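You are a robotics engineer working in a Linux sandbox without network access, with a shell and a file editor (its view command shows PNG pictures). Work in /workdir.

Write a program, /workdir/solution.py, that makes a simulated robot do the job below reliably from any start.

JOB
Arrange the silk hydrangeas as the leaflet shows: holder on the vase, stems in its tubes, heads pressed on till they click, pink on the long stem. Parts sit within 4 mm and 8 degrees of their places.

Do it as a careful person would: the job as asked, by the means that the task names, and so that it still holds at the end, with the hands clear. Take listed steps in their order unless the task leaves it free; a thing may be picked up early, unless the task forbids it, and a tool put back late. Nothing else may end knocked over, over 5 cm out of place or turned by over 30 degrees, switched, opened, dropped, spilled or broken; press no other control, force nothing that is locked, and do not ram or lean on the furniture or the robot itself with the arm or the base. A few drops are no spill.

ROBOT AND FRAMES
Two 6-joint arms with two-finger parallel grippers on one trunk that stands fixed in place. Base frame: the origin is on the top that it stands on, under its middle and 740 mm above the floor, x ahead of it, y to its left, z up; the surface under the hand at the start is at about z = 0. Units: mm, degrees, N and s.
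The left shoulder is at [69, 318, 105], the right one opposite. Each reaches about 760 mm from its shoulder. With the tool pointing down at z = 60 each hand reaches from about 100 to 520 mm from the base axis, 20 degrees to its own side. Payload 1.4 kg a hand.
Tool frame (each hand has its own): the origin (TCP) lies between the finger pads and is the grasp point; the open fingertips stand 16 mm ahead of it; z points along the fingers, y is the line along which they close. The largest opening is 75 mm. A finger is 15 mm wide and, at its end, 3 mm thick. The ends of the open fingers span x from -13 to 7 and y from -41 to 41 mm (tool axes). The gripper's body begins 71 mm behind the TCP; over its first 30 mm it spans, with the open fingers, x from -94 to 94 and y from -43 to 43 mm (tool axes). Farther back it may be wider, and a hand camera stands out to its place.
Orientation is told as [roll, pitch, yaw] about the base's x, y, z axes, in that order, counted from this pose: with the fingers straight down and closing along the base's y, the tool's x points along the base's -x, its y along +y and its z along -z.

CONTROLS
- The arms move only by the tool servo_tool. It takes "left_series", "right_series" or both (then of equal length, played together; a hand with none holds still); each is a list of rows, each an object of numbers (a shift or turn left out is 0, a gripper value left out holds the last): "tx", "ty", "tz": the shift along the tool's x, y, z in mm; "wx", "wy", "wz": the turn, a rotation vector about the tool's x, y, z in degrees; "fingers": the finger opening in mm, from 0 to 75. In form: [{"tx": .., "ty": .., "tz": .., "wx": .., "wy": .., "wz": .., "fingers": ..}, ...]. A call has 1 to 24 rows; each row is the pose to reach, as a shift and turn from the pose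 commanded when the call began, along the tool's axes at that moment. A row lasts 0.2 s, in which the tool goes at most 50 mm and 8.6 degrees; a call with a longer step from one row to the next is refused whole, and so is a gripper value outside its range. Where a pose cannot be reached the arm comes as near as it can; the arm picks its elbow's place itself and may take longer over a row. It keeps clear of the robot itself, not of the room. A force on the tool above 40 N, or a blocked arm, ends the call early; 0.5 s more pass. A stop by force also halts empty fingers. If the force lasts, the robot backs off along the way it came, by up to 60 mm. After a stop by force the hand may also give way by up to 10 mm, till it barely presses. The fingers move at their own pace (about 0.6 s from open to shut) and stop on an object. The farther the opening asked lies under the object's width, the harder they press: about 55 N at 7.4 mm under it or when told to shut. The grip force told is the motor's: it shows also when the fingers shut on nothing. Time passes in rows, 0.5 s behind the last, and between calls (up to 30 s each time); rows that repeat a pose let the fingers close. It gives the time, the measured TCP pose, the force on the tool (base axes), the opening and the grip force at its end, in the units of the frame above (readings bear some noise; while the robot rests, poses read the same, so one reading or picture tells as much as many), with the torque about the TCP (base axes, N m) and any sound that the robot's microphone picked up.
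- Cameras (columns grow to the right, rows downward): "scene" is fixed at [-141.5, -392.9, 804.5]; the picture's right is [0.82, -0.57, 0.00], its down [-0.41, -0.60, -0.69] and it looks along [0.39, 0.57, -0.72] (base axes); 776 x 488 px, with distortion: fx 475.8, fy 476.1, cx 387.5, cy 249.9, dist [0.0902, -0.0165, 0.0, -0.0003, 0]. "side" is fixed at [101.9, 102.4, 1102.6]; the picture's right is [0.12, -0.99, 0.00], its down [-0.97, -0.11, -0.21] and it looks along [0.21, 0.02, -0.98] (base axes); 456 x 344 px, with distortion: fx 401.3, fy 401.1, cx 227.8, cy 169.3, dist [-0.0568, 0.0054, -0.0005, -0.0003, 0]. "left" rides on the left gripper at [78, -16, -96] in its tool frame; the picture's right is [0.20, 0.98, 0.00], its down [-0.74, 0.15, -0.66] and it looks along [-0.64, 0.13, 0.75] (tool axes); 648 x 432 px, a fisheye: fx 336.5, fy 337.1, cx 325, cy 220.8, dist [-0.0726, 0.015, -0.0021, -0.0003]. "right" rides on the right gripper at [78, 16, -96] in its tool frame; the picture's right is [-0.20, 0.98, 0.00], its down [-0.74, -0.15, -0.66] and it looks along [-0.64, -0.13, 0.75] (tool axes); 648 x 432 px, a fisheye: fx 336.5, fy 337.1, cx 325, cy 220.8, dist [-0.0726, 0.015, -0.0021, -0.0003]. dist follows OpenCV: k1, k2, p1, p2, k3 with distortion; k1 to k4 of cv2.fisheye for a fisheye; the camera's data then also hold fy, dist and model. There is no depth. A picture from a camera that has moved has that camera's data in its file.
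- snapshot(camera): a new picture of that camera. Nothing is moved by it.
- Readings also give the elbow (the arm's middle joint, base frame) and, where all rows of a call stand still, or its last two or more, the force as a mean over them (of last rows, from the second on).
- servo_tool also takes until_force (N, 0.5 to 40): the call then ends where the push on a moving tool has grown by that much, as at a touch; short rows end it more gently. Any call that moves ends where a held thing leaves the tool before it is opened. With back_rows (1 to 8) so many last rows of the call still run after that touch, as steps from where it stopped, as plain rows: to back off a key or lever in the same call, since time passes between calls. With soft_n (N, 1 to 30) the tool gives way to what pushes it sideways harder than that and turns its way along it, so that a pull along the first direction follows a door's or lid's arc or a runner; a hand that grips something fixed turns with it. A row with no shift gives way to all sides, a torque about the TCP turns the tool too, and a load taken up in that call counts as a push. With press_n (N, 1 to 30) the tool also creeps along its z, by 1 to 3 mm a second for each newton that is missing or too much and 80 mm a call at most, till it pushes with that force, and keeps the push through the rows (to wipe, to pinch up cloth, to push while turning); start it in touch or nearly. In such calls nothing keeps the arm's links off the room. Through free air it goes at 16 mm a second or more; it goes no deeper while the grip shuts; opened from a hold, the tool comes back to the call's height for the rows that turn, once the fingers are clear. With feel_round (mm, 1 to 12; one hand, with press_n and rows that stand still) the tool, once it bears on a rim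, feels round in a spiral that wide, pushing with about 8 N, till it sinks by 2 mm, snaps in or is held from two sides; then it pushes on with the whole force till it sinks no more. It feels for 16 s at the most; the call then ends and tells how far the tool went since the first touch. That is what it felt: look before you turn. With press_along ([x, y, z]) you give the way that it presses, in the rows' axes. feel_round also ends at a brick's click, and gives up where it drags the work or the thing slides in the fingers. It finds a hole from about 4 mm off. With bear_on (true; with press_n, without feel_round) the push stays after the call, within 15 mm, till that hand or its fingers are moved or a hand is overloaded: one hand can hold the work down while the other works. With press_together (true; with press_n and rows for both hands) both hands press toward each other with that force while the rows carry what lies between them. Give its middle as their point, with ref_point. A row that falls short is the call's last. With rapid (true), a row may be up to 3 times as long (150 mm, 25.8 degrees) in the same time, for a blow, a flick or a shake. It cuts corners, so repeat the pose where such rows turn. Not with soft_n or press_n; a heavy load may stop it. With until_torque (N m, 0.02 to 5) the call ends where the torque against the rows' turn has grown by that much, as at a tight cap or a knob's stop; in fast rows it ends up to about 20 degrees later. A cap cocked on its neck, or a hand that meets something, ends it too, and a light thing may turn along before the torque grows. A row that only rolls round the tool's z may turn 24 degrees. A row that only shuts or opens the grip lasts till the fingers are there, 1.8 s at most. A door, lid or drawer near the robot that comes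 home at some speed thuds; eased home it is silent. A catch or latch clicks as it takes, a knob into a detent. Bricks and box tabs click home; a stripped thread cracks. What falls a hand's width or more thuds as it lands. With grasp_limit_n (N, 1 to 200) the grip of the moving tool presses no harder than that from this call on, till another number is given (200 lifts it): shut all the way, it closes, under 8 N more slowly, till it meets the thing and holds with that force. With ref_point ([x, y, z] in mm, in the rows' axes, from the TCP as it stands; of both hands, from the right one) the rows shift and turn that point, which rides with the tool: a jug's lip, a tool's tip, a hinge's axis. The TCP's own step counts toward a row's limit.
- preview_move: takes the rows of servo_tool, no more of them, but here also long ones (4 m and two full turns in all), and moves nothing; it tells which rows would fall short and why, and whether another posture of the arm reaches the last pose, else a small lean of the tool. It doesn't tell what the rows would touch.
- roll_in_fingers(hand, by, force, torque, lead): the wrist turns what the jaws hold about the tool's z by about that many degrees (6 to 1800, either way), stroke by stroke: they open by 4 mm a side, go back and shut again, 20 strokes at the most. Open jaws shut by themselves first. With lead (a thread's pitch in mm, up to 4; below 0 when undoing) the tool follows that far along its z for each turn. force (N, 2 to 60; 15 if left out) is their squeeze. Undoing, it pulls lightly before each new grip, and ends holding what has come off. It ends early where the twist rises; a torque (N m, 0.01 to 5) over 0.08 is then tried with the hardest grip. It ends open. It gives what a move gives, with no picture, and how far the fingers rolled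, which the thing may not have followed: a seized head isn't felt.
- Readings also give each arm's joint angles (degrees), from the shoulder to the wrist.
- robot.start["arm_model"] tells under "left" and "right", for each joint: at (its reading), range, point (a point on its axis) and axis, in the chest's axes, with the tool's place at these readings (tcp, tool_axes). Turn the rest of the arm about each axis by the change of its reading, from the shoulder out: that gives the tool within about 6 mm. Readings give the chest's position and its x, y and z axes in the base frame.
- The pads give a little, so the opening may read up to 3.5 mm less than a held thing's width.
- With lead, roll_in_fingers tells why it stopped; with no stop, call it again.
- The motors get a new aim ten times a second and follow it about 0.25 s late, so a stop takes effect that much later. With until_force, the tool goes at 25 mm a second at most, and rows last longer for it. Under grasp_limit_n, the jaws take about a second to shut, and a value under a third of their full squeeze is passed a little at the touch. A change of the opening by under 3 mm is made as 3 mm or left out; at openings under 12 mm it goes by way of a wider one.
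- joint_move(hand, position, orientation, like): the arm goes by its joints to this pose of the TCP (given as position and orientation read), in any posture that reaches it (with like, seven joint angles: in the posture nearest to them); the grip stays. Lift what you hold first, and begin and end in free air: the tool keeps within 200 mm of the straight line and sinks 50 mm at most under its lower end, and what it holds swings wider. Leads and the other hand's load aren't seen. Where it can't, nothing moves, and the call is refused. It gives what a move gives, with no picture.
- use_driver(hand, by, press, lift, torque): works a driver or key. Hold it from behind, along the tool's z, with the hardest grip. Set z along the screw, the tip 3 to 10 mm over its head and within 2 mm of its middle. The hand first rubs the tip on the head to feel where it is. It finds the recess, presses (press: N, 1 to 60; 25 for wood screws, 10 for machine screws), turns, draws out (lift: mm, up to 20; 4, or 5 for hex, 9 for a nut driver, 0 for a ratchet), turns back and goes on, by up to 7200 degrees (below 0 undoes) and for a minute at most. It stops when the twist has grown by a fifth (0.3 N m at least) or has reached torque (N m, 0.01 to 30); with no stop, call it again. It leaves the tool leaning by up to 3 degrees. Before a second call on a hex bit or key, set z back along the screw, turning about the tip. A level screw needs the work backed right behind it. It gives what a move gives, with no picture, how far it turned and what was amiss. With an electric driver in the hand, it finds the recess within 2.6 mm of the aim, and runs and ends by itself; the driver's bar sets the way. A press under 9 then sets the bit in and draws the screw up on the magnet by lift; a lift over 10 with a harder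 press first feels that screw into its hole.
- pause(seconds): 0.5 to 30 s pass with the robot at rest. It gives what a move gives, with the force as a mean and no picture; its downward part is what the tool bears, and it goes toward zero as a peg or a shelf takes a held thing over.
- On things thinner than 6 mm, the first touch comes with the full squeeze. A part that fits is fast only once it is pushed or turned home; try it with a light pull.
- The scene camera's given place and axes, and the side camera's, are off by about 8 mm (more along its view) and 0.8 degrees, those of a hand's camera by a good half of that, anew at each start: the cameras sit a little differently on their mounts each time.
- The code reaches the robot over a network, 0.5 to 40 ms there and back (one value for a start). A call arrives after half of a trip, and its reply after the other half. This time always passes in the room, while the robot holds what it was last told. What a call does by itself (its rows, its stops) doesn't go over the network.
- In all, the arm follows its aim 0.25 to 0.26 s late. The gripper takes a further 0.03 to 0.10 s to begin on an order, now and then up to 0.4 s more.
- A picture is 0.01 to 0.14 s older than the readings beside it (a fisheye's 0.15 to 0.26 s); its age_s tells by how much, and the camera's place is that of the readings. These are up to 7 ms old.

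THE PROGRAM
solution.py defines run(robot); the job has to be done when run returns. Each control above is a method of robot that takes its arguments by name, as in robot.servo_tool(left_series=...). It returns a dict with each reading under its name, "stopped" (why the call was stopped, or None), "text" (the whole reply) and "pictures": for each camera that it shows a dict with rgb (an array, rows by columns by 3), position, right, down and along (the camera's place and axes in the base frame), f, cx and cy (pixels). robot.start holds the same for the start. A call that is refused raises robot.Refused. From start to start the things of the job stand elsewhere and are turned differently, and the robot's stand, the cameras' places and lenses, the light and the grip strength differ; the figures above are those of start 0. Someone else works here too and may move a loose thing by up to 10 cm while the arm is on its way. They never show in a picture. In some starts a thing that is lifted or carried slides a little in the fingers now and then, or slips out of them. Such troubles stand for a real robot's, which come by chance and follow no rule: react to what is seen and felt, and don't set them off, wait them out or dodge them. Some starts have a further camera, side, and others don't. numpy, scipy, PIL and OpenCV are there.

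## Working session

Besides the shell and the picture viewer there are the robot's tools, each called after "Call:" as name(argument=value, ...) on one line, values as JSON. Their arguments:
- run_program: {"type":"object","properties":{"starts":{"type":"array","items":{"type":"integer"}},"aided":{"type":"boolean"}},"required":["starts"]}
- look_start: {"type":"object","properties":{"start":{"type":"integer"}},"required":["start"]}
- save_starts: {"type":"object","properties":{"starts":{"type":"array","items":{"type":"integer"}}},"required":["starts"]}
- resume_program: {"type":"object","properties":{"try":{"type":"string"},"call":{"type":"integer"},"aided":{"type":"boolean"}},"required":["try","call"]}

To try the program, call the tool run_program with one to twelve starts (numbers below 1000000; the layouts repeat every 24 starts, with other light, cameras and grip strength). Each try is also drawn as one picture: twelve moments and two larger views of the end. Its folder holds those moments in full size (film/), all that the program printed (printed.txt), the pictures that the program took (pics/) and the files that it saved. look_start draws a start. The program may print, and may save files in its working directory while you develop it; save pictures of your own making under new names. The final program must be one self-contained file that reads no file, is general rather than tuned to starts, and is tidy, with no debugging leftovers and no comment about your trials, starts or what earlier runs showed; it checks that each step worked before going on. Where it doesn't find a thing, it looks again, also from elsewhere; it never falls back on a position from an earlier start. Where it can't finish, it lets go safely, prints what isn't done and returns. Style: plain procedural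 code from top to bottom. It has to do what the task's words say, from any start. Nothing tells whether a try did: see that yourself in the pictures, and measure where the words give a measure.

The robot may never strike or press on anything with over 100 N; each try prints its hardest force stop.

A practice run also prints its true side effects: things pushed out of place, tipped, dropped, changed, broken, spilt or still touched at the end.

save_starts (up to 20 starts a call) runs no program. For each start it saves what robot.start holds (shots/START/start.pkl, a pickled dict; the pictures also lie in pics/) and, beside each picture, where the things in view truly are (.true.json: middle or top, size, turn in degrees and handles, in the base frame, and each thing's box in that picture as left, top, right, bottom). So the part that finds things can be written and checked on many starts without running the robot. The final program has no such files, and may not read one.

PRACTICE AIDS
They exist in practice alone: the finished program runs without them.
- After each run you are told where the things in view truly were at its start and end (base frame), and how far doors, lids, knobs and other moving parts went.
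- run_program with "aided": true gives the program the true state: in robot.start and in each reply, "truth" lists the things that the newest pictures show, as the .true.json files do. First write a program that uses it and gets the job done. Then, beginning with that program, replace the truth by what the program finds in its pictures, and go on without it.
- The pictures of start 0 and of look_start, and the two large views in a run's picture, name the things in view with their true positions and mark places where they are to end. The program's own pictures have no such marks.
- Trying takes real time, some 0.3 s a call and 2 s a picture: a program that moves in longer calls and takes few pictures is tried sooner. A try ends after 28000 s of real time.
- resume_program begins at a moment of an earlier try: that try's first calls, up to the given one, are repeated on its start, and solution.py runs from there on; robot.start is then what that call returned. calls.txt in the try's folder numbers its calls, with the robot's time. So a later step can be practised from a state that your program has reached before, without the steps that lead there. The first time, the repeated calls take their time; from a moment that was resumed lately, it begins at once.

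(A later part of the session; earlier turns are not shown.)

```bash
cd /workdir && ls && cat tmp/o1.txt tmp/o2.txt | head -120; ps aux | grep python | head
```

```text
__pycache__
build.py
cache.py
cal.py
cal2.py
design.py
dev.py
dev2.py
dev_solution.py
ed.py
edge.py
ev.py
fing.py
fitk.py
g_fing.py
g_grip.py
g_holder.py
g_stem.py
geo.py
kin0.py
lib0.py
pics
posy.py
runs
sfm.py
shots
solution.py
src
start0
t1.py
t10.py
t11.py
t12.py
t13.py
t14.py
t15.py
t16.py
t17.py
t18.py
t19.py
t2.py
t20.py
t21.py
t22.py
t23.py
t24.py
t25.py
t26.py
t27.py
t28.py
t29.py
t3.py
t30.py
t31.py
t32.py
t33.py
t34.py
t35.py
t36.py
t37.py
t38.py
t39.py
t4.py
t40.py
t41.py
t42.py
t43.py
t44.py
t45.py
t46.py
t47.py
t48.py
t49.py
t5.py
t6.py
t7.py
t8.py
t9.py
tmp
tools.py
tr.sh
27:38 [0.01, -0.05] 0.55 [ 412. -163.   61.] 0.49 [413. -44.  57.] -9.00 None || 0.71 [412. -42.  65.] 0.68 [ 411. -164.   67.] -9.00 None ||
27:36 [-0.02, -0.06] 0.55 [ 410. -212.   60.] 0.56 [409. -86.  58.] -9.00 None || 0.73 [ 407. -211.   62.] 0.66 [409. -88.  58.] -9.00 None ||
27:0 [-0.02, -0.06] 0.75 [ 385. -145.   60.] 0.57 [350. -27.  63.] -9.00 None || 0.75 [ 385. -145.   60.] 0.74 [350. -22.  59.] -9.00 None ||
26:43 [0.03, 0.06] 0.63 [ 412. -275.   59.] 0.55 [ 429. -397.   58.] -9.00 None || 0.42 [ 413. -275.   58.] 0.30 [ 431. -398.   57.] -9.00 None ||
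26:18 [0.05, 0.04] 0.76 [ 333. -291.   62.] 0.62 [ 334. -418.   65.] -9.00 None || 0.68 [ 333. -291.   62.] 0.53 [ 335. -417.   65.] -9.00 None ||
25:20 [0.09, 0.05] 0.67 [402. -83.  57.] 0.63 [ 398. -207.   59.] -9.00 None || 0.48 [402. -81.  52.] 0.45 [ 397. -207.   61.] -9.00 None ||
26:31 [-0.01, 0.02] 0.67 [ 467. -274.   59.] 0.65 [ 488. -153.   59.] -9.00 None || 0.66 [ 487. -151.   59.] 0.63 [ 468. -274.   58.] -9.00 None ||
agent     9769  0.0  0.0   4320  2684 ?        S    18:45   0:00 grep python
```

```bash
cd /workdir && wc -l src/*.py && cat src/00_head.py src/45_parts.py src/46_find.py
```

```text
   26 src/00_head.py
   74 src/10_geom.py
  188 src/20_arm.py
   46 src/25_body.py
   75 src/30_cam.py
  103 src/40_cal.py
  132 src/45_parts.py
  368 src/46_find.py
  201 src/50_path.py
   31 src/60_survey.py
  140 src/65_look.py
  153 src/70_plan.py
  162 src/80_handle.py
  133 src/90_run.py
 1832 total
"""Arranges the silk hydrangeas: holder on the vase, stems in its tubes, heads on the stems.

The hands first look over the table and calibrate both arms from those pictures. Each part is then
found by its colour, measured by its outline, picked up by whichever arm can bring it to its place,
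and lined up there while the other hand watches from the side.

Lengths are in mm and angles in degrees. A pose is a 4 x 4 matrix; most functions take stacks.
"""
from types import SimpleNamespace as Record

import cv2
import numpy as np
from numpy.linalg import inv, norm
from scipy import ndimage, sparse
from scipy.sparse.linalg import spsolve
from scipy.spatial.transform import Rotation

UP = np.array([0.0, 0.0, 1.0])
world = Record()
dice = np.random.default_rng(1)


class Setback(Exception):
    """A step did not work out; it may be tried again."""


# ---------------------------------------------------------------- the parts

# Each kind has balls that fill it and rods whose edges can be seen. Its z runs up through it, from the
# vase's rim, the underside of the holder's disc, a stem's foot or the mouth of a head's socket.
# A stem's x points between its leaves, and a tube's x outward.
TUBES = spin("z", np.array([0, 120, 240])) @ shift(22, 0, 42.5) @ spin("y", 17)
VASE_HEIGHT, PLUG, TUBE_DEPTH, LEAF, PIN, BLOOM = 80.0, 9.5, 30.0, 2.0, 10.5, 44.0
GREEN, GOLD, PURPLE, WHITE, WOOD, OLIVE = range(6)


def ring(count, radius, z, size):
    return np.c_[radius * heading(np.arange(count) * 360 / count) + z * UP, np.full(count, size)]


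def rod(low, high, radius, sides=0, low_rim=0, high_rim=0, pose=np.eye(4), hollow=False, flare=0.0):
    """A cylinder or slender cone along z, and how many points of each side and of each rim are looked for."""
    marks = [(low + (high - low) * (k + 0.5) / sides, 0, side) for k in range(sides) for side in (-1, 1)]
    for z, end, count in ((low, -1, low_rim), (high, 1, high_rim)):
        marks += [(z, end, 2 * np.pi * (k + 0.5) / count) for k in range(count)]
    return Record(pose=pose, low=low, high=high, radius=radius, hollow=hollow, flare=flare, marks=np.array(marks))


def new_kind(name, colour, balls, rods, core, sights, tail=(), **more):
    """A search starts from its core, and a picture of it should show its sights. Its last balls may have other colours.

    It is nowhere thicker than bulk, leans by lean when it rests, and goes depth far into its place.
    The fingers open to opening for it, shut on thickness and press with squeeze newtons.
    In its place it may be off by its limits: sideways, lengthways, in tilt and in turn.
    """
    colours = np.array([colour] * (len(balls) - len(tail)) + list(tail))
    usual = dict(domes=(), freedom=(1, 1, 1, 2, 2, 3), length=0, bloom=0, lean=0)
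    return Record(name=name, colour=colour, colours=colours, balls=balls, rods=rods, core=np.array(core, float),
                  sights=np.array(sights, float), **(usual | more))


def on_leaves(spots):
    """Points on both leaves of a stem, given along a leaf's rib and across it, away from the other leaf."""
    return np.array([out * heading(rib) + np.sign(rib) * across * heading(rib + 90) + (42.2 + 0.18 * out) * UP
                     for rib in (-35, 30) for out, across in spots])


LEAF_EDGE = on_leaves([(16.5, 11.3), (21, 13.3), (26.5, 13.8), (32.5, 12.6), (36, 10.6), (39.5, 8.4), (43.5, 6.2),
                       (47.5, 3), (50, 0), (47.5, -3), (43.5, -6.2), (39.5, -8.4), (36, -10.6), (32.5, -12.6)])


def stem_kind(name, length):
    leaves = on_leaves([(12, 0), (20, -9), (20, 9), (29, -11), (29, 0), (29, 11), (38, -6), (38, 6), (47, 0)])
    leaves, neck = np.insert(leaves, 3, LEAF, 1), length - PIN
    balls = np.vstack([np.linspace((0, 0, 3, 3), (0, 0, neck - 2, 3), int(neck / 7)), (0, 0, length - 2.1, 2.1), leaves])
    rods = [rod(2, neck - 6, 3, int(length / 5)), rod(neck - 1.5, neck, 4.7, 1, 0, 10), rod(neck + 1, length - 2, 2.1, 3)]
    return new_kind(name, GREEN, balls, rods, (0, 0, 44, 3), [(0, 0, 5), (25, 0, 47), (0, 0, 70), (0, 0, length)],
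                    domes=[(3, -3), (length - 2.1, 2.1)],
                    length=length, bulk=24, lean=50, depth=TUBE_DEPTH, opening=22, thickness=6, squeeze=40,
                    limits=[3.5, 3.5, 7, 4.5])


def socket_at(height):
    return rod(height, height + 13, 6, 7, 14, flare=0.08)


def head_kind(name, colour):
    petals = np.c_[26 * heading(137.5 * np.arange(24), np.degrees(np.arcsin(np.linspace(-0.8, 0.97, 24)))), [3] * 24]
    balls = np.vstack([(0, 0, BLOOM, 27), petals + [0, 0, BLOOM, 0], [(0, 0, z, 5.5) for z in (4, 8, 12)]])
    return new_kind(name, colour, balls, [socket_at(0)], (0, 0, BLOOM, 22), [(0, 0, 4), (0, 0, 75)], [OLIVE] * 3,
                    bloom=BLOOM, bulk=33, depth=PIN, opening=75, thickness=55, squeeze=30)


def flower_kind(stem, head):
    """A head that has clicked on is one with its stem."""
    neck = stem.length - PIN
    balls = np.vstack([head.balls + [0, 0, neck, 0], stem.balls])
    return new_kind(head.name.replace("head", "flower"), head.colour, balls, [stem.rods[0], socket_at(neck)],
                    head.core + [0, 0, neck, 0], stem.sights, [*head.colours[-3:], *stem.colours],
                    length=stem.length, bloom=neck + BLOOM, bulk=head.bulk, lean=75, depth=stem.depth,
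                    opening=head.opening, thickness=head.thickness, squeeze=head.squeeze, limits=[3.5, 3.5, 7, 5.5])


VASE = new_kind(
    "vase", PURPLE, np.vstack([ring(8, 22, -7, 5), ring(10, 30, -24, 12), ring(14, 38, -41, 13), (0, 0, -40, 30)]),
    [rod(-4, 0, 30.8, 0, 0, 40), rod(-1, 0, 24, 0, 0, 40, hollow=True)],
    (0, 0, -36, 30), ring(4, 50, -20, 0)[:, :3], freedom=(1, 1, 0.05, 0, 0, 0), bulk=60)
HOLDER = new_kind(
    "holder", GOLD, np.vstack([ring(9, 23.5, 5, 5.5), ring(6, 13, 0.3, 9.5),
                               *carry_balls(TUBES, np.array([(0, 0, z, 6.9) for z in (-5, -14, -23)]))]),
    [rod(0, 9.6, 29, 1, 36, 36), rod(-PLUG, 0, 22, 2, 30)] + [rod(-36, 0, 6.9, 8, 0, 14, tube) for tube in TUBES],
    (0, 0, 8, 12), [*TUBES[:, :3, 3], (0, 0, 10)], bulk=33, depth=PLUG, opening=30, thickness=13.8,
    squeeze=40, limits=[3, 3, 4, 0])
LONG_STEM, SHORT_STEM = stem_kind("long stem", 135), stem_kind("short stem", 98)
PINK_HEAD, WHITE_HEAD = head_kind("pink head", PURPLE), head_kind("white head", WHITE)


def is_head(kind):
    return kind is PINK_HEAD or kind is WHITE_HEAD


def is_stem(kind):
    return kind.length > 0


def known_parts():
    return [part for part in world.parts if part.pose is not None]


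def core_of(part):
    return carry(pose_of(part), part.kind.core[None, :3])[0]


def pose_of(part, view=None):
    """Where a part is, or was at the time of a picture. A held part's own pose counts from the tool."""
    return carrier_of(part, view) @ part.pose


def carrier_of(part, view):
    if part.arm is None:
        return np.eye(4)
    return tool_of(part.arm) if view is None else view.states[part.arm.name].tool


def upright(part):
    """Whether a part can only be standing straight: the vase, or a head that is as high as on its peg."""
    return part.kind is VASE or (is_head(part.kind) and part.arm is None and 48 < core_of(part)[2] < 72)


def straighten(part):
    if upright(part):
        part.pose = shift(*core_of(part) - part.kind.core[:3])


def balls_of(part, view=None):
    return carry_balls(pose_of(part, view), part.kind.balls)


# ---------------------------------------------------------------- finding a part by its colour

MAP = np.stack(np.meshgrid(np.arange(0, 740, 2.0), np.arange(-760, 800, 2.0), [0.0]), -1)[:, :, 0]


def smooth(view):
    return cv2.GaussianBlur(view.rgb.astype(np.float32), (0, 0), 0.7)


def hues(view):
    """Each pixel's tint (green below 0, purple above), warmth and redness, and its brightness, all as logarithms."""
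    red, green, blue = np.moveaxis(np.log(smooth(view) + 6), -1, 0)
    red, blue = red - green, blue - green
    tint = 0.84 * red + 0.54 * blue
    tint -= np.median(tint[view.clear & (abs(tint) < 0.12)])
    return tint, 0.54 * red - 0.84 * blue - view.arm.cast, red, green


def colour_depths(view):
    """For each colour, how many pixels deep each pixel lies in a patch of it; below 0 outside."""
    if not hasattr(view, "depths"):
        tint, warmth, red, light = hues(view)
        grain = cv2.GaussianBlur(abs(light - cv2.GaussianBlur(light, (0, 0), 2.5)), (0, 0), 3)
        masks = [(tint < -0.11) & (red < 0.14 - 0.6 * tint), (tint < -0.085) & (red > 0.08), tint > 0.14,
                 (abs(tint) < 0.11) & (warmth < 0.27) & (light > 3.9) & (grain > 0.018),
                 (abs(tint) < 0.12) & (warmth > 0.19), tint < -0.085]
        depths = []
        for mask, largest_hole in zip(masks, (100, 1000, 2000, 1500, 250, 100)):
            holes = ndimage.label(~mask)[0]
            mask = (mask | (np.bincount(holes.ravel()) < largest_hole)[holes]).astype(np.uint8)
            inside, outside = (cv2.distanceTransform(m, cv2.DIST_L2, 5) for m in (mask, 1 - mask))
            depths.append(np.clip(inside - outside + 0.5 - mask, -200, 200).astype(np.float16))
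        view.depths = np.stack(depths, -1)
    return view.depths


def broadened(balls):
    """A leaf is thin, but it hides as much as larger balls would."""
    return np.where(balls[:, 3:] == LEAF, balls + [0, 0, 0, 4.5], balls)


def in_the_way(part, view):
    """Balls for the other arm and the other parts at the time of a picture."""
    state = view.states[other(view.arm).name]
    return broadened(np.vstack([arm_balls(other(view.arm), state.joints, state.width), MAST_BALLS]
                               + [balls_of(p, view) for p in known_parts() if p is not part]))


def evidence(part, views):
    """For each picture: the camera as seen from what carries the part, and the colours' depths.

    They are NaN where something else may hide the part or account for the colour.
    """
    found = []
    for view in views:
        taken, balls = (~view.clear).astype(np.uint8), in_the_way(part, view)
        ways = balls[:, :3] - view.camera[:3, 3]
        balls, ways = balls[angle(ways, view.camera[:3, 2]) < 70], ways[angle(ways, view.camera[:3, 2]) < 70]
        for pixel, size in zip(project(view, balls[:, :3]), view.focal[0] * balls[:, 3] / norm(ways, axis=1)):
            cv2.circle(taken, pixel.round().astype(int).tolist(), int(size + 1), 1, -1)
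        depths = colour_depths(view).copy()
        depths[taken > 0] = np.nan
        found.append(Record(camera=inv(carrier_of(part, view)) @ view.camera, lens=view.lens,
                            focal=view.focal, centre=view.centre, depths=depths, loose=part.arm is None))
    return found


def agreement(kind, balls, colours, pictures, slack):
    """How well sets of balls lie within their colours: near 1 if all do, below 0 if many do not."""
    total, seen, middles = 0, 0, balls[..., :3].mean(-2, keepdims=True)
    for picture in pictures:
        scale = norm(balls[..., :3] - picture.camera[:3, 3], axis=-1) / picture.focal[0]
        depths = pick(picture.depths, project(picture, balls[..., :3]))
        depth = depths[..., np.arange(len(colours)), colours] * scale
        miss = np.maximum(balls[..., 3] - depth, depth - kind.bulk).clip(0) / (slack + scale)
        covered = (depths[..., kind.colour] > 0) & (depth < 0)
        covered |= picture.loose and behind_leaflet(middles, picture.camera[:3, 3])
        weight = (np.isfinite(depth) & ~covered) / (0.4 + scale) ** 2
        total, seen = total + np.nan_to_num(2 / (1 + miss ** 2) - 1) * weight, seen + weight
    scores = total / (seen + 0.5)
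    return np.minimum(scores, 4 * scores).mean(-1)


def best_pose(kind, poses, pictures, reach):
    """Breeds poses for a kind, in steps that shrink from reach. Returns the best and its score."""
    core = shift(*kind.core[:3])
    for size in np.geomspace(reach, 0.3, 16):
        scores = agreement(kind, carry_balls(poses, kind.balls), kind.colours, pictures, 0.7 + size)
        order = np.argsort(-scores)[:16]
        best, score = poses[order[0]], scores[order[0]]
        steps = dice.standard_t(3, (12, len(order), 6)) * (dice.random((12, len(order), 6)) < 0.5)
        steps *= size * np.linspace(0, 1, 12)[:, None, None] * kind.freedom
        poses = (poses[order] @ core @ from_step(steps) @ inv(core)).reshape(-1, 4, 4)
    return best, score


def on_table(points, inset=0):
    inside = pick(world.table, (points[..., :2] - MAP[0, 0, :2]) / 2) > inset
    return inside & (leaflet_gaps(np.insert(points, 3, inset, -1)) > 8)


def search(part, views, place=None):
    """Looks for a loose part near a place, or else all over the table. Sets its pose and returns the score."""
    kind, points = part.kind, []
    pictures, core = evidence(part, views), shift(*kind.core[:3])
    for picture in pictures:
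        pixels = np.argwhere(picture.depths[..., kind.colour] > 0.4 * kind.core[3])[:, ::-1]
        ways = rays(picture, dice.permutation(pixels)[:3000]) @ picture.camera[:3, :3].T
        ways = ways[ways[:, 2] < -0.1]
        drops = dice.uniform(0, 80, len(ways)) - picture.camera[2, 3]
        points.append(picture.camera[:3, 3] + ways * (drops / ways[:, 2])[:, None])
    points = np.insert(np.vstack(points), 3, kind.core[3], 1)
    taken = np.array([(*core_of(p), 15 - kind.core[3]) for p in known_parts() if p is not part]).reshape(-1, 4)
    points = points[on_table(points[:, :3], kind.core[3]) & (gaps(points, taken) > 0)]
    if place is not None:
        points = points[norm(points[:, :2] - place[:2], axis=1) < 170]
    shown = np.array([np.isfinite(pick(p.depths, project(p, points[:, :3]))[:, 0])
                      & ~behind_leaflet(points[:, :3], p.camera[:3, 3]) for p in pictures])
    trust = np.minimum(shown.sum(0) / min(len(views), 5), 1)
    votes = agreement(kind, points[:, None], kind.colours[:1], pictures, 3.0) * trust
    order, best = np.argsort(-votes)[:np.sum(votes > 0.15)], -9
    for _ in range(7):
        if len(order) == 0 or best > 0.7:
            break
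        first, near = order[0], norm(points[order] - points[order[0]], axis=1) < 60
        nearest = sorted((p for p, shows in zip(pictures, shown[:, first]) if shows),
                         key=lambda p: norm(p.camera[:3, 3] - points[first, :3]))[:8]
        centres, order = dice.choice(points[order[near][:100], :3], 900), order[~near]
        anchors = inv(core @ shift(z=(kind.colour == GREEN) * dice.uniform(-40, 70, 900)))  # anywhere along a stem
        resting = lifted(spin("z", dice.uniform(0, 360, 900)) @ spin("y", kind.lean), centres) @ anchors
        if kind is VASE:
            resting[:, 2, 3] = VASE_HEIGHT
        found = [best_pose(kind, resting, nearest, 10)]
        if kind is not VASE and found[0][1] < 0.7:
            anyhow = frame(centres, dice.normal(size=(900, 3)), dice.normal(size=(900, 3))) @ anchors
            pose, score = best_pose(kind, anyhow, nearest, 12)
            turned = best_pose(kind, (pose @ core @ spin("x", 180) @ inv(core))[None], nearest, 5)
            found += [(pose, score - 0.03), (turned[0], turned[1] - 0.03)]
        for pose, score in found:
            centre = carry_balls(pose, kind.core[None])
            if score * trust[first] > best and gaps(centre, taken) > 0 and on_table(centre[:, :3], kind.core[3]):
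                part.pose, best = pose, score * trust[first]
    if best > 0:
        straighten(part)
    return best


def level(vase, views):
    """Raises both arms' feet so that the table, on which the vase stands, lies at z = 0."""
    for arm in world.arms:
        arm.home = lifted(arm.home, (VASE_HEIGHT - vase.pose[2, 3]) * UP)
    for view in views:
        develop(view)
    vase.pose[2, 3] = VASE_HEIGHT


def find_leaflet(spots, views):
    """The leaflet is the sloping plane ahead that holds the most landmarks. Its pale face is 420 mm wide."""
    spots = spots[(spots[:, 0] > 400) & (spots[:, 0] < 760) & (spots[:, 2] > 15) & (spots[:, 2] < 290)]
    trios = dice.choice(spots, (3000, 3))
    normals = unit(np.cross(trios[:, 1] - trios[:, 0], trios[:, 2] - trios[:, 0]))
    normals *= np.sign(normals[:, 2:])
    inliers = abs(normals @ spots.T - dot(normals, trios[:, 0])[:, None]) < 3
    best = np.argmax(inliers.sum(1) * (angle(normals, heading(180, 34)) < 22))
    spots = spots[inliers[best]]
    normal = np.linalg.eigh(np.cov(spots.T))[1][:, 0]
    normal *= np.sign(normal[2])
    face = frame(spots.mean(0), normal, np.cross(UP, normal))
    face = face @ shift(np.percentile(carry(inv(face), spots)[:, 0], [1, 99]).mean())
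    strip, steps = (face @ shift(np.arange(-263, 264)[:, None], np.arange(-100, 60, 8)))[..., :3, 3], 0
    for view in views:
        pixels = project(view, strip)
        blue = np.where(pick(view.clear, pixels), pick(view.rgb[..., 2], pixels), np.nan)
        steps += np.nansum(np.clip(blue[6:] - blue[:-6], -40, 40), 1)
    world.leaflet = Record(pose=face @ shift(np.argmax(steps[:-420] - steps[420:]) - 50), half_width=213, top=272)


def map_table(views):
    """Balances each camera on the room's greys, and notes how far each cell lies inside the edge of the warm wood."""
    votes = 0
    for arm in world.arms:
        own = [view for view in views if view.arm is arm]
        grey, wood = np.percentile(np.hstack([hues(view)[1][view.clear] for view in own]), [10, 90])
        for view in own:
            woody = np.clip((hues(view)[1] - grey) / (wood - grey) - 0.6, -0.3, 0.3) * view.clear
            votes += pick(woody, project(view, MAP)) * unit(view.camera[:3, 3] - MAP)[..., 2] ** 2
        arm.cast = grey - 0.09
    corners = cv2.convexHull(cv2.findNonZero(np.uint8(ndimage.binary_opening(votes > 0, iterations=20))))
    table = cv2.fillConvexPoly(np.zeros(votes.shape, np.uint8), corners, 1)
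    world.table = 2 * ndimage.distance_transform_edt(table * (MAP[..., 0] > 90))


def find_sockets(views):
    """The stems' empty sockets are wood on wood, but the holes in their tops show as dark dots."""
    lines = [np.ones((1, 15)), np.ones((15, 1)), np.eye(11), np.eye(11)[::-1]]
    tops, darkness, seen = np.array([MAP + z * UP for z in (30, 34, 38)]), 0, 0
    for view in views:
        light = np.log(smooth(view)[..., 0] + 6)
        dots = np.min([cv2.morphologyEx(light, cv2.MORPH_BLACKHAT, line.astype(np.uint8)) for line in lines], 0)
        dots *= cv2.blur(np.float32(colour_depths(view)[..., WOOD] > 0), (15, 15)) > 0.6
        pixels, ways = project(view, tops), view.camera[:3, 3] - MAP
        good = pick(view.clear, pixels) & (norm(ways, axis=-1) < 480) & (unit(ways)[..., 2] > 0.45)
        darkness, seen = darkness + good * pick(cv2.dilate(dots.clip(0, 0.6), np.ones((5, 5))), pixels), seen + good
    votes = ndimage.gaussian_filter(darkness / (seen + 1.5), (0, 1, 1)).max(0) * on_table(MAP)
    for _ in range(3):
        x, y, _ = place = MAP.reshape(-1, 3)[votes.argmax()]
        world.sockets = np.vstack([world.sockets, (x, y, 14, 11), (x, y, 25, 11)])
        votes[norm(MAP - place, axis=-1) < 40] = 0


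# ---------------------------------------------------------------- measuring parts by their outlines

def outline(kind, eye):
    """Points on a kind's visible edges, and the edges' directions, all in its own axes."""
    points, along = [], []
    for piece in kind.rods:
        x, y, height = carry(inv(piece.pose), eye[None])[0]
        z, end, turn = piece.marks.T
        grazing = np.arccos(min(piece.radius / np.hypot(x, y), 1))
        shown = (end == 0) | (np.cos(turn) > np.cos(grazing)) | (end * (height - z) > 0)
        if piece.hollow:
            shown = end * (height - z) > 0.15 * np.hypot(x, y)
        outward = heading(np.degrees(np.arctan2(y, x) + np.where(end == 0, turn * grazing, turn)))
        radius = piece.radius + piece.flare * (z[:, None] - piece.low)
        points.append(carry(piece.pose, radius * outward + z[:, None] * UP)[shown])
        along.append(np.where(end[:, None] == 0, UP, np.cross(UP, outward))[shown] @ piece.pose[:3, :3].T)
    for z, radius in kind.domes:
        facing = frame(z * UP, eye - z * UP, radius * UP)
        points.append(carry(facing, abs(radius) * heading([-45, -15, 15, 45])))
        along.append(heading([45, 75, 105, 135]) @ facing[:3, :3].T)
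    return np.vstack(points), np.vstack(along)


def hidden(points, eye, rods, balls):
    """Whether a rod (with its pose) or a ball stands between each point and the eye."""
    ways, length = unit(eye - points), norm(eye - points, axis=1)
    offsets, size = balls[:, None, :3] - points, balls[:, 3:]
    ahead = dot(offsets, ways)
    covered = ((ahead > size) & (ahead < length - size) & (dot(offsets, offsets) - ahead ** 2 < size ** 2)).any(0)
    for piece, pose in rods:
        start, way = carry(inv(pose), points), ways @ pose[:3, :3] + 1e-9
        a, b = dot(way[:, :2], way[:, :2]), dot(start[:, :2], way[:, :2])
        root = np.sqrt(np.maximum(b ** 2 - a * (dot(start[:, :2], start[:, :2]) - (piece.radius - 0.3) ** 2), 0))
        ends = (np.array([[piece.low + 0.3], [piece.high - 0.3]]) - start[:, 2]) / way[:, 2]
        covered |= np.minimum((root - b) / a, ends.max(0)) > np.maximum((-root - b) / a, ends.min(0)).clip(0)
    return covered


def find_edges(part, view, offset, span):
    """For the part's visible outline: how far off, up to span pixels, the picture's edges lie, and the slopes
    of that distance by the part's pose and by the picture's offset. NaN where there is no edge."""
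    pose, eye = pose_of(part, view), view.camera[:3, 3]
    points, along = outline(part.kind, carry(inv(pose), eye[None])[0])
    pixels = project(view, carry(pose, points))
    rods = [(piece, pose_of(p, view) @ piece.pose) for p in known_parts() for piece in p.kind.rods
            if not piece.hollow and (p.kind is not VASE or p is not part)]
    balls = np.vstack([in_the_way(part, view), carry_balls(pose, part.kind.balls)])
    shown = pick(view.clear, pixels) & ~hidden(carry(pose, points), eye, rods, balls - [0, 0, 0, 1])
    points, along, pixels = points[shown], along[shown], pixels[shown]
    if not shown.any():
        return np.zeros(0), np.zeros((0, 8))
    slopes = (project(view, carry(pose, points + 0.01 * np.eye(3)[:, None])) - pixels) / 0.01
    tangent = unit(np.einsum("inj,ni->nj", slopes, along))
    normal = tangent[:, ::-1] * [1, -1]
    steps = np.arange(-span - 1, span + 1.01, 0.25)
    line = (pixels + offset)[:, None] + steps[:, None] * normal[:, None]
    lines = np.vstack([line + k * tangent[:, None] for k in (-1, 0, 1)]).astype(np.float32)
    profile = cv2.remap(smooth(view), lines, None, cv2.INTER_LINEAR).reshape(3, len(line), -1, 3).mean(0)
    contrast = norm(profile[:, 6:] - profile[:, :-6], axis=2)
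    before, middle, after = contrast[:, :-2], contrast[:, 1:-1], contrast[:, 2:]
    where = steps[4:-4] + 0.125 * (after - before) / np.maximum(2 * middle - before - after, 1e-6)
    appeal = np.sqrt(middle) * np.exp(-0.5 * (steps[4:-4] / span) ** 2)
    appeal *= (middle >= np.maximum(before, after)) & (middle > 5)
    misses = np.where(appeal.any(1), where[np.arange(len(where)), appeal.argmax(1)], np.nan)
    gradient = np.einsum("inj,nj->ni", slopes, normal)
    return misses, np.c_[gradient, np.radians(np.cross(points - part.kind.core[:3], gradient)), normal]


def measure(parts, views, spread=2.0):
    """Fits the parts' poses to the edges in the pictures; each may move by about the spread, and each
    picture may be off a little for all of them alike. Notes on each part what share of its outline fits."""
    count = 6 * len(parts)
    spreads = [np.repeat([spread, 1e-3 if upright(part) else 1.5 * spread], 3) for part in parts]
    stiffness = np.concatenate(spreads + [np.full(2 * len(views), 0.8)]) ** -2.0
    moved = np.zeros(len(stiffness))
    for span in (8, 5, 3.5, 2.5, 2, 1.5):
        misses, rows, owners = [], [], []
        for i, part in enumerate(parts):
            for k, view in enumerate(views):
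                slots = np.r_[6 * i:6 * i + 6, count + 2 * k, count + 2 * k + 1]
                miss, slopes = find_edges(part, view, moved[slots[6:]], span)
                misses, owners = misses + [miss], owners + [i] * len(miss)
                rows.append(slopes @ np.eye(len(moved))[slots])
        misses, rows, step = np.nan_to_num(np.concatenate(misses), nan=99), np.vstack(rows), 0 * moved
        for _ in range(6):
            weights = (1 + ((misses - rows @ step) / (0.5 * span)) ** 2) ** -2 / (0.35 * span) ** 2
            normal = (rows.T * weights) @ rows + np.diag(stiffness)
            step = np.linalg.solve(normal, rows.T @ (weights * misses) - stiffness * moved)
        moved += step
        for i, part in enumerate(parts):
            core = shift(*part.kind.core[:3])
            part.pose = part.pose @ core @ from_step(step[6 * i:6 * i + 6]) @ inv(core)
    fitting = abs(misses - rows @ step) < 0.8
    for i, part in enumerate(parts):
        part.fit = fitting[np.equal(owners, i)].sum() / (owners.count(i) + 5)


def on_colour(part, pictures):
    """For each picture and ball of a part, how many pixels deep it lies in its colour; NaN if it is hidden."""
    balls, colours = carry_balls(part.pose, part.kind.balls), part.kind.colours
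    return np.array([pick(p.depths, project(p, balls[:, :3]))[np.arange(len(balls)), colours] for p in pictures])


def coverage(part, pictures):
    """The share of a part's visible balls that lie on their colour."""
    depths = on_colour(part, pictures)
    return (np.sum(depths > -2) + 1) / (np.isfinite(depths).sum() + 2)


def aim_socket(kind, pose, pictures):
    """A head's pose, turned about its bloom for the socket to lie on its colour."""
    poses = frame((pose @ shift(z=BLOOM))[:3, 3], dice.normal(size=(1500, 3)), heading(0)) @ shift(z=-BLOOM)
    return poses[agreement(kind, carry_balls(poses, kind.balls[-3:]), kind.colours[-3:], pictures, 3.0).argmax()]


def leaf_turn(pose, expected, pictures):
    """How far a stem has to be turned for the edges of its leaves to lie on the edges of the green."""
    turns = np.arange(-20, 20.1, 0.5)
    edges = carry(pose @ spin("z", turns), LEAF_EDGE)
    belief = -2 * np.log(1 + ((turns + turn_of(inv(expected) @ pose)) / 8) ** 2)
    for picture in pictures:
        scale = norm(edges - picture.camera[:3, 3], axis=-1) / picture.focal[0]
        misses = pick(picture.depths[..., GREEN], project(picture, edges)) * scale
        hits = np.ma.masked_invalid(1 / (1 + (misses / (1 + scale)) ** 2) / (0.4 + scale) ** 2)
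        belief += (hits - hits.mean(0)).filled(0).sum(1) / 1.5
    return np.average(turns, weights=np.exp(belief - belief.max()))


def confirm(part, views, reach=5.0):
    """Whether the pictures show the part about where it is thought to be; if so, it is measured.

    Its outline is fitted both from there and from where its colours lie, and the better fit counts.
    A head's outline is that of its socket, which one picture alone need not show.
    """
    kind, before, pictures, options = part.kind, part.pose, evidence(part, views), []
    guesses = [before, best_pose(kind, before[None], pictures, reach)[0]]
    for part.pose in guesses + ([aim_socket(kind, guesses[1], pictures)] if is_head(kind) and reach > 4 else []):
        straighten(part)
        measure([part], views)
        pose = part.pose @ spin("z", leaf_turn(part.pose, before, pictures) if is_stem(kind) else 0)
        if is_head(kind):  # it is round, so it keeps the turn that it was given
            pose = pose @ spin("z", -turn_of(inv(before) @ pose))
            part.fit *= np.any(on_colour(part, pictures)[:, -3:] > 0)
        score = agreement(kind, carry_balls(pose, kind.balls), kind.colours, pictures, 2.0)
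        options.append((part.fit + 0.3 * score - 0.03 * len(options), part.fit, pose))
    _, part.fit, part.pose = max(options, key=lambda option: option[0])
    found = coverage(part, pictures) > (0.45 if part.fit > 0.6 else 0.6)
    found &= (part.fit > 0.25 or len(views) == 1) if is_head(kind) else part.fit > 0.42
    part.pose, part.views = part.pose if found else before, views
    return found


def showing(point, views, count=10):
    """The nearest pictures that have a point in view."""
    views = [view for view in views if pick(view.clear, project(view, point))]
    return sorted(views, key=lambda view: norm(view.camera[:3, 3] - point))[:count]
```

```bash
cd /workdir && cat src/10_geom.py src/20_arm.py src/25_body.py src/30_cam.py
```

```text
# ---------------------------------------------------------------- poses

def unit(v):
    return v / (norm(v, axis=-1, keepdims=True) + 1e-12)


def dot(a, b):
    return (a * b).sum(-1)


def angle(a, b):
    return np.degrees(np.arccos(np.clip(dot(unit(a), unit(b)), -1, 1)))


def heading(azimuth, elevation=0.0):
    a, e = np.broadcast_arrays(np.radians(azimuth), np.radians(elevation))
    return np.stack([np.cos(a) * np.cos(e), np.sin(a) * np.cos(e), np.sin(e)], -1)


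def shift(x=0.0, y=0.0, z=0.0):
    offset = np.stack(np.broadcast_arrays(x, y, z), -1)
    pose = np.tile(np.eye(4), offset.shape[:-1] + (1, 1))
    pose[..., :3, 3] = offset
    return pose


def spin(axis, degrees):
    """A turn about the axis "x", "y" or "z"."""
    i, j = {"x": (1, 2), "y": (2, 0), "z": (0, 1)}[axis]
    a = np.radians(degrees)
    pose = np.tile(np.eye(4), np.shape(a) + (1, 1))
    pose[..., i, i] = pose[..., j, j] = np.cos(a)
    pose[..., j, i], pose[..., i, j] = np.sin(a), -np.sin(a)
    return pose


def turn_of(pose):
    """The turn about z."""
    return np.degrees(np.arctan2(pose[1, 0], pose[0, 0]))


def from_step(step):
    """The pose for a shift and a rotation vector."""
    step = np.asarray(step, float)
    pose = shift(*np.moveaxis(step[..., :3], -1, 0))
    turn = Rotation.from_rotvec(step[..., 3:].reshape(-1, 3), degrees=True)
    pose[..., :3, :3] = turn.as_matrix().reshape(step.shape[:-1] + (3, 3))
    return pose


def to_step(pose):
    turn = Rotation.from_matrix(pose[..., :3, :3].reshape(-1, 3, 3)).as_rotvec(degrees=True)
    return np.concatenate([pose[..., :3, 3], turn.reshape(pose.shape[:-2] + (3,))], -1)


def frame(origin, z, toward_x):
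    z = unit(np.asarray(z, float))
    y = unit(np.cross(z, toward_x))
    columns = np.stack(np.broadcast_arrays(np.cross(y, z), y, z, origin), -1)
    pose = np.tile(np.eye(4), columns.shape[:-2] + (1, 1))
    pose[..., :3, :] = columns
    return pose


def carry(pose, points):
    """Points (rows) given in the axes of a pose, told in the base frame."""
    return points @ np.swapaxes(pose[..., :3, :3], -1, -2) + pose[..., None, :3, 3]


def lifted(pose, offset):
    """The pose moved by an offset along the base's axes."""
    return shift(*np.moveaxis(np.asarray(offset, float), -1, 0)) @ pose


# ---------------------------------------------------------------- the arms

LOWEST = np.array([-148.0, -88, 22, -88, -84, -118])
HIGHEST = np.array([148.0, 118, 175, 88, 84, 118])
TOOL = spin("y", 180) @ shift(44, 0, 166.3)
LAG = np.array([(-.36, -1.1, -.92, -.85, -.58, -.55), (.38, .84, .7, .78, .58, .55)])  # command less angle, either way
STIFFNESS = np.radians([80, 80, 80, 10, 10, 10])  # N m per degree
GAP = 10.0  # kept between the arms, besides what is kept from all things
PLAY = np.array([0.17, 0.1, 0.1, 0.1, 0.09, 0.08])
WEIGHTS = [(link, centre, -9.81 * kg * UP) for link, centre, kg in (
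    (1, (0, 0, 132), 1.3), (2, (122, 0, 30), 0.9), (3, (0, 0, -37), 0.45), (4, (0, 0, 0), 0.35),
    (5, (-39, 0, -106), 0.8))]

# An arm's calibration: joint offsets, sag per N m, play, camera mount and foot; usual values, spread.
USUAL = np.array([[0] * 6, [0, .04, .04, .2, .6, .05], [.17, .1, .1, .1, .13, .08], [0] * 6, [0] * 6])
SPREAD = np.array([[1.5, 1, 1, 2.5, 2.5, 2.5], [.01, .02, .02, .2, .3, .2], [.03] * 6,
                   [5, 5, 5, .35, .35, .35], [2.5, 2.5, 2.5, .3, .3, .01]])


def new_arm(name):
    side = 1 if name == "left" else -1
    mount = frame([78.2, -16.2 * side, -96.35], [-0.6422, 0.1333 * side, 0.7549],
                  [0.2031 * side, 0.9792, 0])
    return Record(name=name, side=side, home=shift(60, 300 * side, 105), mount=mount,
                  calibration=USUAL.astype(float), q=None, sent=None, pull=np.zeros(6), lag=LAG.copy(),
                  droop=np.zeros(6), adrift=True, held=None, claim=np.zeros((0, 4)), cast=0.0)


def links(q):
    """Poses of the turret, upper arm, forearm, two wrist links and tool, from the arm's foot."""
    turret = spin("z", q[..., 0])
    upper = turret @ shift(20) @ spin("y", q[..., 1])
    fore = upper @ shift(0, 0, 264) @ spin("y", q[..., 2] - 90)
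    wrist = fore @ shift(245, 0, 60) @ spin("y", q[..., 3] - 90)
    palm = wrist @ shift(0, 0, -74) @ spin("x", -q[..., 4])
    return turret, upper, fore, wrist, palm, palm @ spin("z", -q[..., 5]) @ TOOL


def solve_joints(foot, tool):
    """The joint angles for a tool pose; NaN where it is too far off."""
    flange = inv(foot) @ tool @ inv(TOOL)
    turret = np.degrees(np.arctan2(flange[..., 1, 3], flange[..., 0, 3]))
    m = spin("z", -turret) @ flange
    pitch = np.arctan2(m[..., 0, 2], m[..., 2, 2])
    out, up = m[..., 0, 3] - 20 + 74 * np.sin(pitch), m[..., 2, 3] + 74 * np.cos(pitch)
    fore = np.hypot(245, 60)
    cosine = (out ** 2 + up ** 2 - 264 ** 2 - fore ** 2) / (2 * 264 * fore)
    bend = np.arccos(np.where(abs(cosine) <= 1, cosine, np.nan))
    shoulder = np.arctan2(out, up) - np.arctan2(fore * np.sin(bend), 264 + fore * np.cos(bend))
    elbow = bend + np.arctan2(60, 245)
    return np.degrees(np.stack([
        np.radians(turret), shoulder, elbow, pitch + np.pi - shoulder - elbow,
        np.arcsin(np.clip(m[..., 1, 2], -1, 1)), -np.arctan2(m[..., 1, 0], m[..., 1, 1])], -1))


def joint_torques(q, loads):
    """What forces put on each joint, in N m. Each load names its link, a point in that link's axes and a force."""
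    poses = turret, upper, fore, wrist, palm, tool = links(q)
    places = [link[..., :3, 3] for link in (turret, upper, fore, wrist, palm, palm)]
    axes = [UP, upper[..., :3, 1], fore[..., :3, 1], wrist[..., :3, 1], -palm[..., :3, 0], tool[..., :3, 2]]
    torques = np.zeros(q.shape)
    for link, point, force in loads:
        point = carry(poses[link], np.asarray(point)[..., None, :])[..., 0, :]
        for j in range(link + 1):
            torques[..., j] += dot(np.cross(point - places[j], force), axes[j]) / 1000
    return torques


def misreading(calibration, q, pull):
    """True joint angles less the read ones. Weight, or else the last motion, takes up a joint's play."""
    offset, sag, play = np.moveaxis(calibration, -2, 0)[:3]
    torque = joint_torques(q, WEIGHTS)
    return offset + sag * torque + play * np.tanh(25 * torque - 2 * pull)


def lead_for(q, point, direction):
    """How far each joint's command has to lead to push with one newton at a point of the tool."""
    return joint_torques(q, [(5, point, direction)]) / STIFFNESS


def foot_of(arm):
    return arm.home @ from_step(arm.calibration[4])


def true_joints(arm):
    return arm.q + misreading(arm.calibration, arm.q, arm.pull)


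def tool_at(arm, q):
    return foot_of(arm) @ links(q)[-1]


def joints_for(arm, tool):
    return solve_joints(foot_of(arm), tool)


def leeway(arm, q):
    """How far the true joint angles are from the nearest limit, or from bringing the hand over the turret's axis."""
    motors, pitches = q - arm.calibration[0], np.radians(np.cumsum(q[..., 1:4], -1))
    out = np.sin(pitches) @ [264, 245, 74] - 60 * np.cos(pitches[..., 1]) + 20
    return np.nan_to_num(np.minimum(np.minimum(motors - LOWEST, HIGHEST - motors).min(-1), out / 4 - 10), nan=-99)


def tool_of(arm):
    return tool_at(arm, true_joints(arm))


def other(arm):
    return world.arms[world.arms[0] is arm]


def take_readings(reply):
    """Notes each arm's motor angles, and at which end of its play each joint rests."""
    world.readings = reply
    for arm in world.arms:
        tool = shift(*reply[arm.name + "_position"])
        tool[:3, :3] = Rotation.from_euler("xyz", reply[arm.name + "_orientation"], degrees=True).as_matrix()
        tool = tool @ spin("y", 180)
        read = np.delete(np.array(reply[arm.name + "_joint angles"], float), 2) - [0, 0, 0, 0, 90, 0]
        read[[0, 4, 5]] *= -arm.side
        solved = solve_joints(arm.home, tool)
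        q = np.where(abs(solved - read) < 0.2, (solved + read) / 2, read)
        if arm.q is not None:
            arm.pull = np.clip(arm.pull + (q - arm.q) / PLAY, -1, 1)
        arm.q, arm.sent = q, q if arm.sent is None else arm.sent
        arm.width = reply[arm.name + "_gripper_width"]


def send(arm, path, fingers=None, preview=False, **options):
    """Plays a list of motor angles, one row each. Returns False where a preview finds that rows would fall short."""
    for first in range(0, len(path), 24):
        part = np.array(path[first:first + 24])
        steps = to_step(inv(links(arm.sent)[-1]) @ links(part)[-1])
        rows = [dict(zip(("tx", "ty", "tz", "wx", "wy", "wz"), step.tolist())) for step in steps]
        series = {arm.name + "_series": rows if fingers is None else [dict(row, fingers=fingers) for row in rows]}
        try:
            if preview and "fall short" in world.robot.preview_move(**series)["text"]:
                return False
            reply = world.robot.servo_tool(**series, **options)
        except world.robot.Refused as refusal:
            raise Setback(f"the {arm.name} arm refused a move: {refusal}")
        if arm.held is not None and is_head(arm.held.kind):
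            arm.held.clicked |= any(sound in str(reply.get("heard")) for sound in ("snap", "click"))
        cut_short = reply["stopped"] or "out of reach" in reply["text"]
        arm.sent = None if cut_short else part[-1]
        take_readings(reply)
        if cut_short:
            arm.adrift = True
            keep_apart()
            raise Setback(f"the {arm.name} arm was stopped: {reply['stopped'] or 'out of reach'}")
    return True


def keep_apart():
    """The robot has its own idea of how near its arms may come, so the gap grows whenever it balks."""
    world.gap = min(world.gap + 10, 4 * GAP)


def reset_command(arm):
    """Rows count from the last command, which is unknown after a stop. A move to the pose read makes it known."""
    position, orientation, like = (world.readings[f"{arm.name}_{name}"]
                                   for name in ("position", "orientation", "joint angles"))
    try:
        reply = world.robot.joint_move(hand=arm.name, position=position, orientation=orientation, like=like)
    except world.robot.Refused:
        return
    arm.sent, arm.adrift = arm.q, False
    take_readings(reply)


def hold(arm, rows=3, **options):
    send(arm, [arm.sent] * rows, **options)


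def sweep(arm, corners, pace=32.0, settle=0):
    """Moves through true joint angles, straight in joint space and at most pace mm a row. Returns whether it could."""
    path, start = [], arm.sent
    for corner in corners:
        end = np.clip(corner - misreading(arm.calibration, corner, 0), LOWEST, HIGHEST)
        tools = links(np.linspace(start, end, 21))[-1]
        steps = to_step(inv(tools[:-1]) @ tools[1:])
        effort = 20 * max(norm(steps[:, :3], axis=1).max(), 4.2 * norm(steps[:, 3:], axis=1).max())
        share = np.linspace(0, 1, int(1.3 * effort / pace) + 3)[1:, None]
        path += list(start + (end - start) * (share - 0.3 * np.sin(2 * np.pi * share) / (2 * np.pi)))
        start = end
    return send(arm, path + [start] * settle, preview=True)


# ---------------------------------------------------------------- the room the arms take up

# Balls (x, y, z, radius). A finger's y counts from its pad; its first five balls are the tip.
FINGER_BALLS = np.array(
    [(x, 1.5, 13, 3.2) for x in (-3, 3.5)] + [(x, 2.2, 5, 4.5) for x in (-11, -4, 3)]
    + [(x, 3.2, -6, 6) for x in (-17, -8, 1.5)] + [(x, 6, -20, 8.5) for x in (-25, -13, -1)]
    + [(x, 10, -38, 12) for x in (-36, -20, -4)] + [(x, 12, -59, 16) for x in (-80, -56, -32, -8)])
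PALM_BALLS = np.array(
    [(x, y, -82, 21) for x in (-78, -44, -10) for y in (-27, 0, 27)] + [(-44, 0, z, 35) for z in (-112, -150)])
WRIST_BALLS = np.array([(0, 0, -4, 50), (0, 0, -64, 38), (65, 0, -70, 40)])
FORE_BALLS = np.array([(0, 5, 0, 52), (24, 38, 44, 47), (-15, 0, 58, 42)] + [(x, 0, 55, 42) for x in (75, 135, 195)])
UPPER_BALLS = np.array([(0, 0, z, 44) for z in (0, 50, 105, 160, 215)])
TURRET_BALLS = np.array([(-5, 0, -80, 50), (10, 10, -28, 48), (-35, 0, -43, 35)])
MAST_BALLS = np.array([(35 - 0.17 * z, 0, z, 52 if z < 100 else 36) for z in range(20, 700, 45)])
TRUNK_COUNT = len(UPPER_BALLS) + len(TURRET_BALLS)


def carry_balls(pose, balls):
    centres = carry(pose, balls[:, :3])
    return np.concatenate([centres, np.broadcast_to(balls[:, 3:], centres.shape[:-1] + (1,))], -1)


def hand_balls(arm, width):
    """The gripper and its camera, in the tool's axes; the ten fingertip balls come first."""
    finger = FINGER_BALLS + [0, width / 2, 0, 0]
    fingers = np.stack([finger, finger * [1, -1, 1, 1]], 1).reshape(-1, 4)
    camera = carry(arm.mount @ from_step(arm.calibration[3]), np.array([(0, 0, -10)]))[0]
    bracket = np.linspace([-10, 0, -122, 10], [*camera, 10], 6)[1:-1]
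    return np.vstack([fingers, PALM_BALLS, bracket, [*camera, 20]])


def arm_balls(arm, q, width):
    """The whole arm at true joint angles, from the fingertips to the foot."""
    turret, upper, fore, wrist, _, tool = (foot_of(arm) @ link for link in links(q))
    return np.concatenate([carry_balls(tool, hand_balls(arm, width)), carry_balls(wrist, WRIST_BALLS),
                           carry_balls(fore, FORE_BALLS), carry_balls(upper, UPPER_BALLS),
                           carry_balls(turret, TURRET_BALLS)], -2)


def gaps(balls, others):
    """For each ball, the distance from its surface to that of the nearest of the others."""
    a, b = balls[..., :3], others[..., :3]
    squares = dot(a, a)[..., None] - 2 * a @ np.swapaxes(b, -1, -2) + dot(b, b)[..., None, :]
    return (np.sqrt(np.maximum(squares, 0)) - others[..., None, :, 3]).min(-1, initial=999) - balls[..., 3]


# ---------------------------------------------------------------- pictures

# Cuts through a finger, from the tip back: z, the far edge's x, thickness.
FINGER = np.array([(16, -5, 3), (2, -17, 5.5), (-12, -26, 8), (-32, -39, 17), (-52, -54, 25), (-69, -94, 25)])


def project(view, points):
    """The pixels of points of the base frame."""
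    x, y, z = np.moveaxis((points - view.camera[:3, 3]) @ view.camera[:3, :3], -1, 0)
    off = np.hypot(x, y) + 1e-9
    theta = np.minimum(np.arctan2(off, z), 1.5)
    scale = theta * np.polyval(view.lens, theta ** 2) / off
    return np.stack([x * scale, y * scale], -1) * view.focal + view.centre


def rays(view, pixels):
    """Directions in the camera's axes."""
    flat = (pixels - view.centre) / view.focal
    theta = off = norm(flat, axis=-1, keepdims=True)
    for _ in range(8):
        theta = off / np.polyval(view.lens, theta ** 2)
    return np.concatenate([unit(flat) * np.sin(theta), np.cos(theta)], -1)


def pick(image, pixels):
    """The image's values at the nearest pixels; those of its border outside."""
    column = np.clip(pixels[..., 0] + 0.5, 0, image.shape[1] - 1).astype(int)
    row = np.clip(pixels[..., 1] + 0.5, 0, image.shape[0] - 1).astype(int)
    return image[row, column]


def camera_pose(arm, calibration, q, pull):
    joints = q + misreading(calibration, q, pull)
    mount = arm.mount @ from_step(calibration[..., 3, :])
    return arm.home @ from_step(calibration[..., 4, :]) @ links(joints)[-1] @ mount


def finger_mask(view, tool, width):
    """Where the hand's own fingers are in its picture."""
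    mask = np.zeros(view.rgb.shape[:2], np.uint8)
    pieces = [[(x, y, z) for x in (-94, -44, 6.5) for y in np.linspace(-44, 44, 9) for z in (-67, -80)]]
    for side in (-1, 1):
        cuts = [[(x, side * (width / 2 + y), z) for x in (far, 6.5) for y in (0, thick)]
                for z, far, thick in FINGER]
        pieces += [a + b for a, b in zip(cuts, cuts[1:])]
    for corners in pieces:
        pixels = project(view, carry(tool, np.array(corners)))
        cv2.fillConvexPoly(mask, cv2.convexHull(pixels.round().astype(np.int32)), 1)
    return mask


def snapshot(arm):
    picture = world.robot.snapshot(camera=arm.name)["pictures"][arm.name]
    view = Record(arm=arm, rgb=np.ascontiguousarray(picture["rgb"]), lens=np.r_[picture["dist"][3::-1], 1],
                  focal=np.array([picture["f"], picture["fy"]]), centre=np.array([picture["cx"], picture["cy"]]),
                  states={a.name: Record(q=a.q, pull=a.pull, width=a.width) for a in world.arms})
    develop(view)
    return view


def develop(view):
    """Works out where the camera and both tools stood, and which pixels show the room."""
    own = view.states[view.arm.name]
    view.camera = camera_pose(view.arm, view.arm.calibration, own.q, own.pull)
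    for arm in world.arms:
        state = view.states[arm.name]
        state.joints = state.q + misreading(arm.calibration, state.q, state.pull)
        state.tool = tool_at(arm, state.joints)
    rows, columns = np.indices(view.rgb.shape[:2])
    blind = finger_mask(view, own.tool, own.width)
    blind[np.hypot(columns - view.centre[0], rows - view.centre[1]) > 0.98 * view.focal[0]] = 1
    blind[[0, -1]] = blind[:, [0, -1]] = 1
    view.clear = cv2.dilate(blind, np.ones((7, 7))) == 0
```

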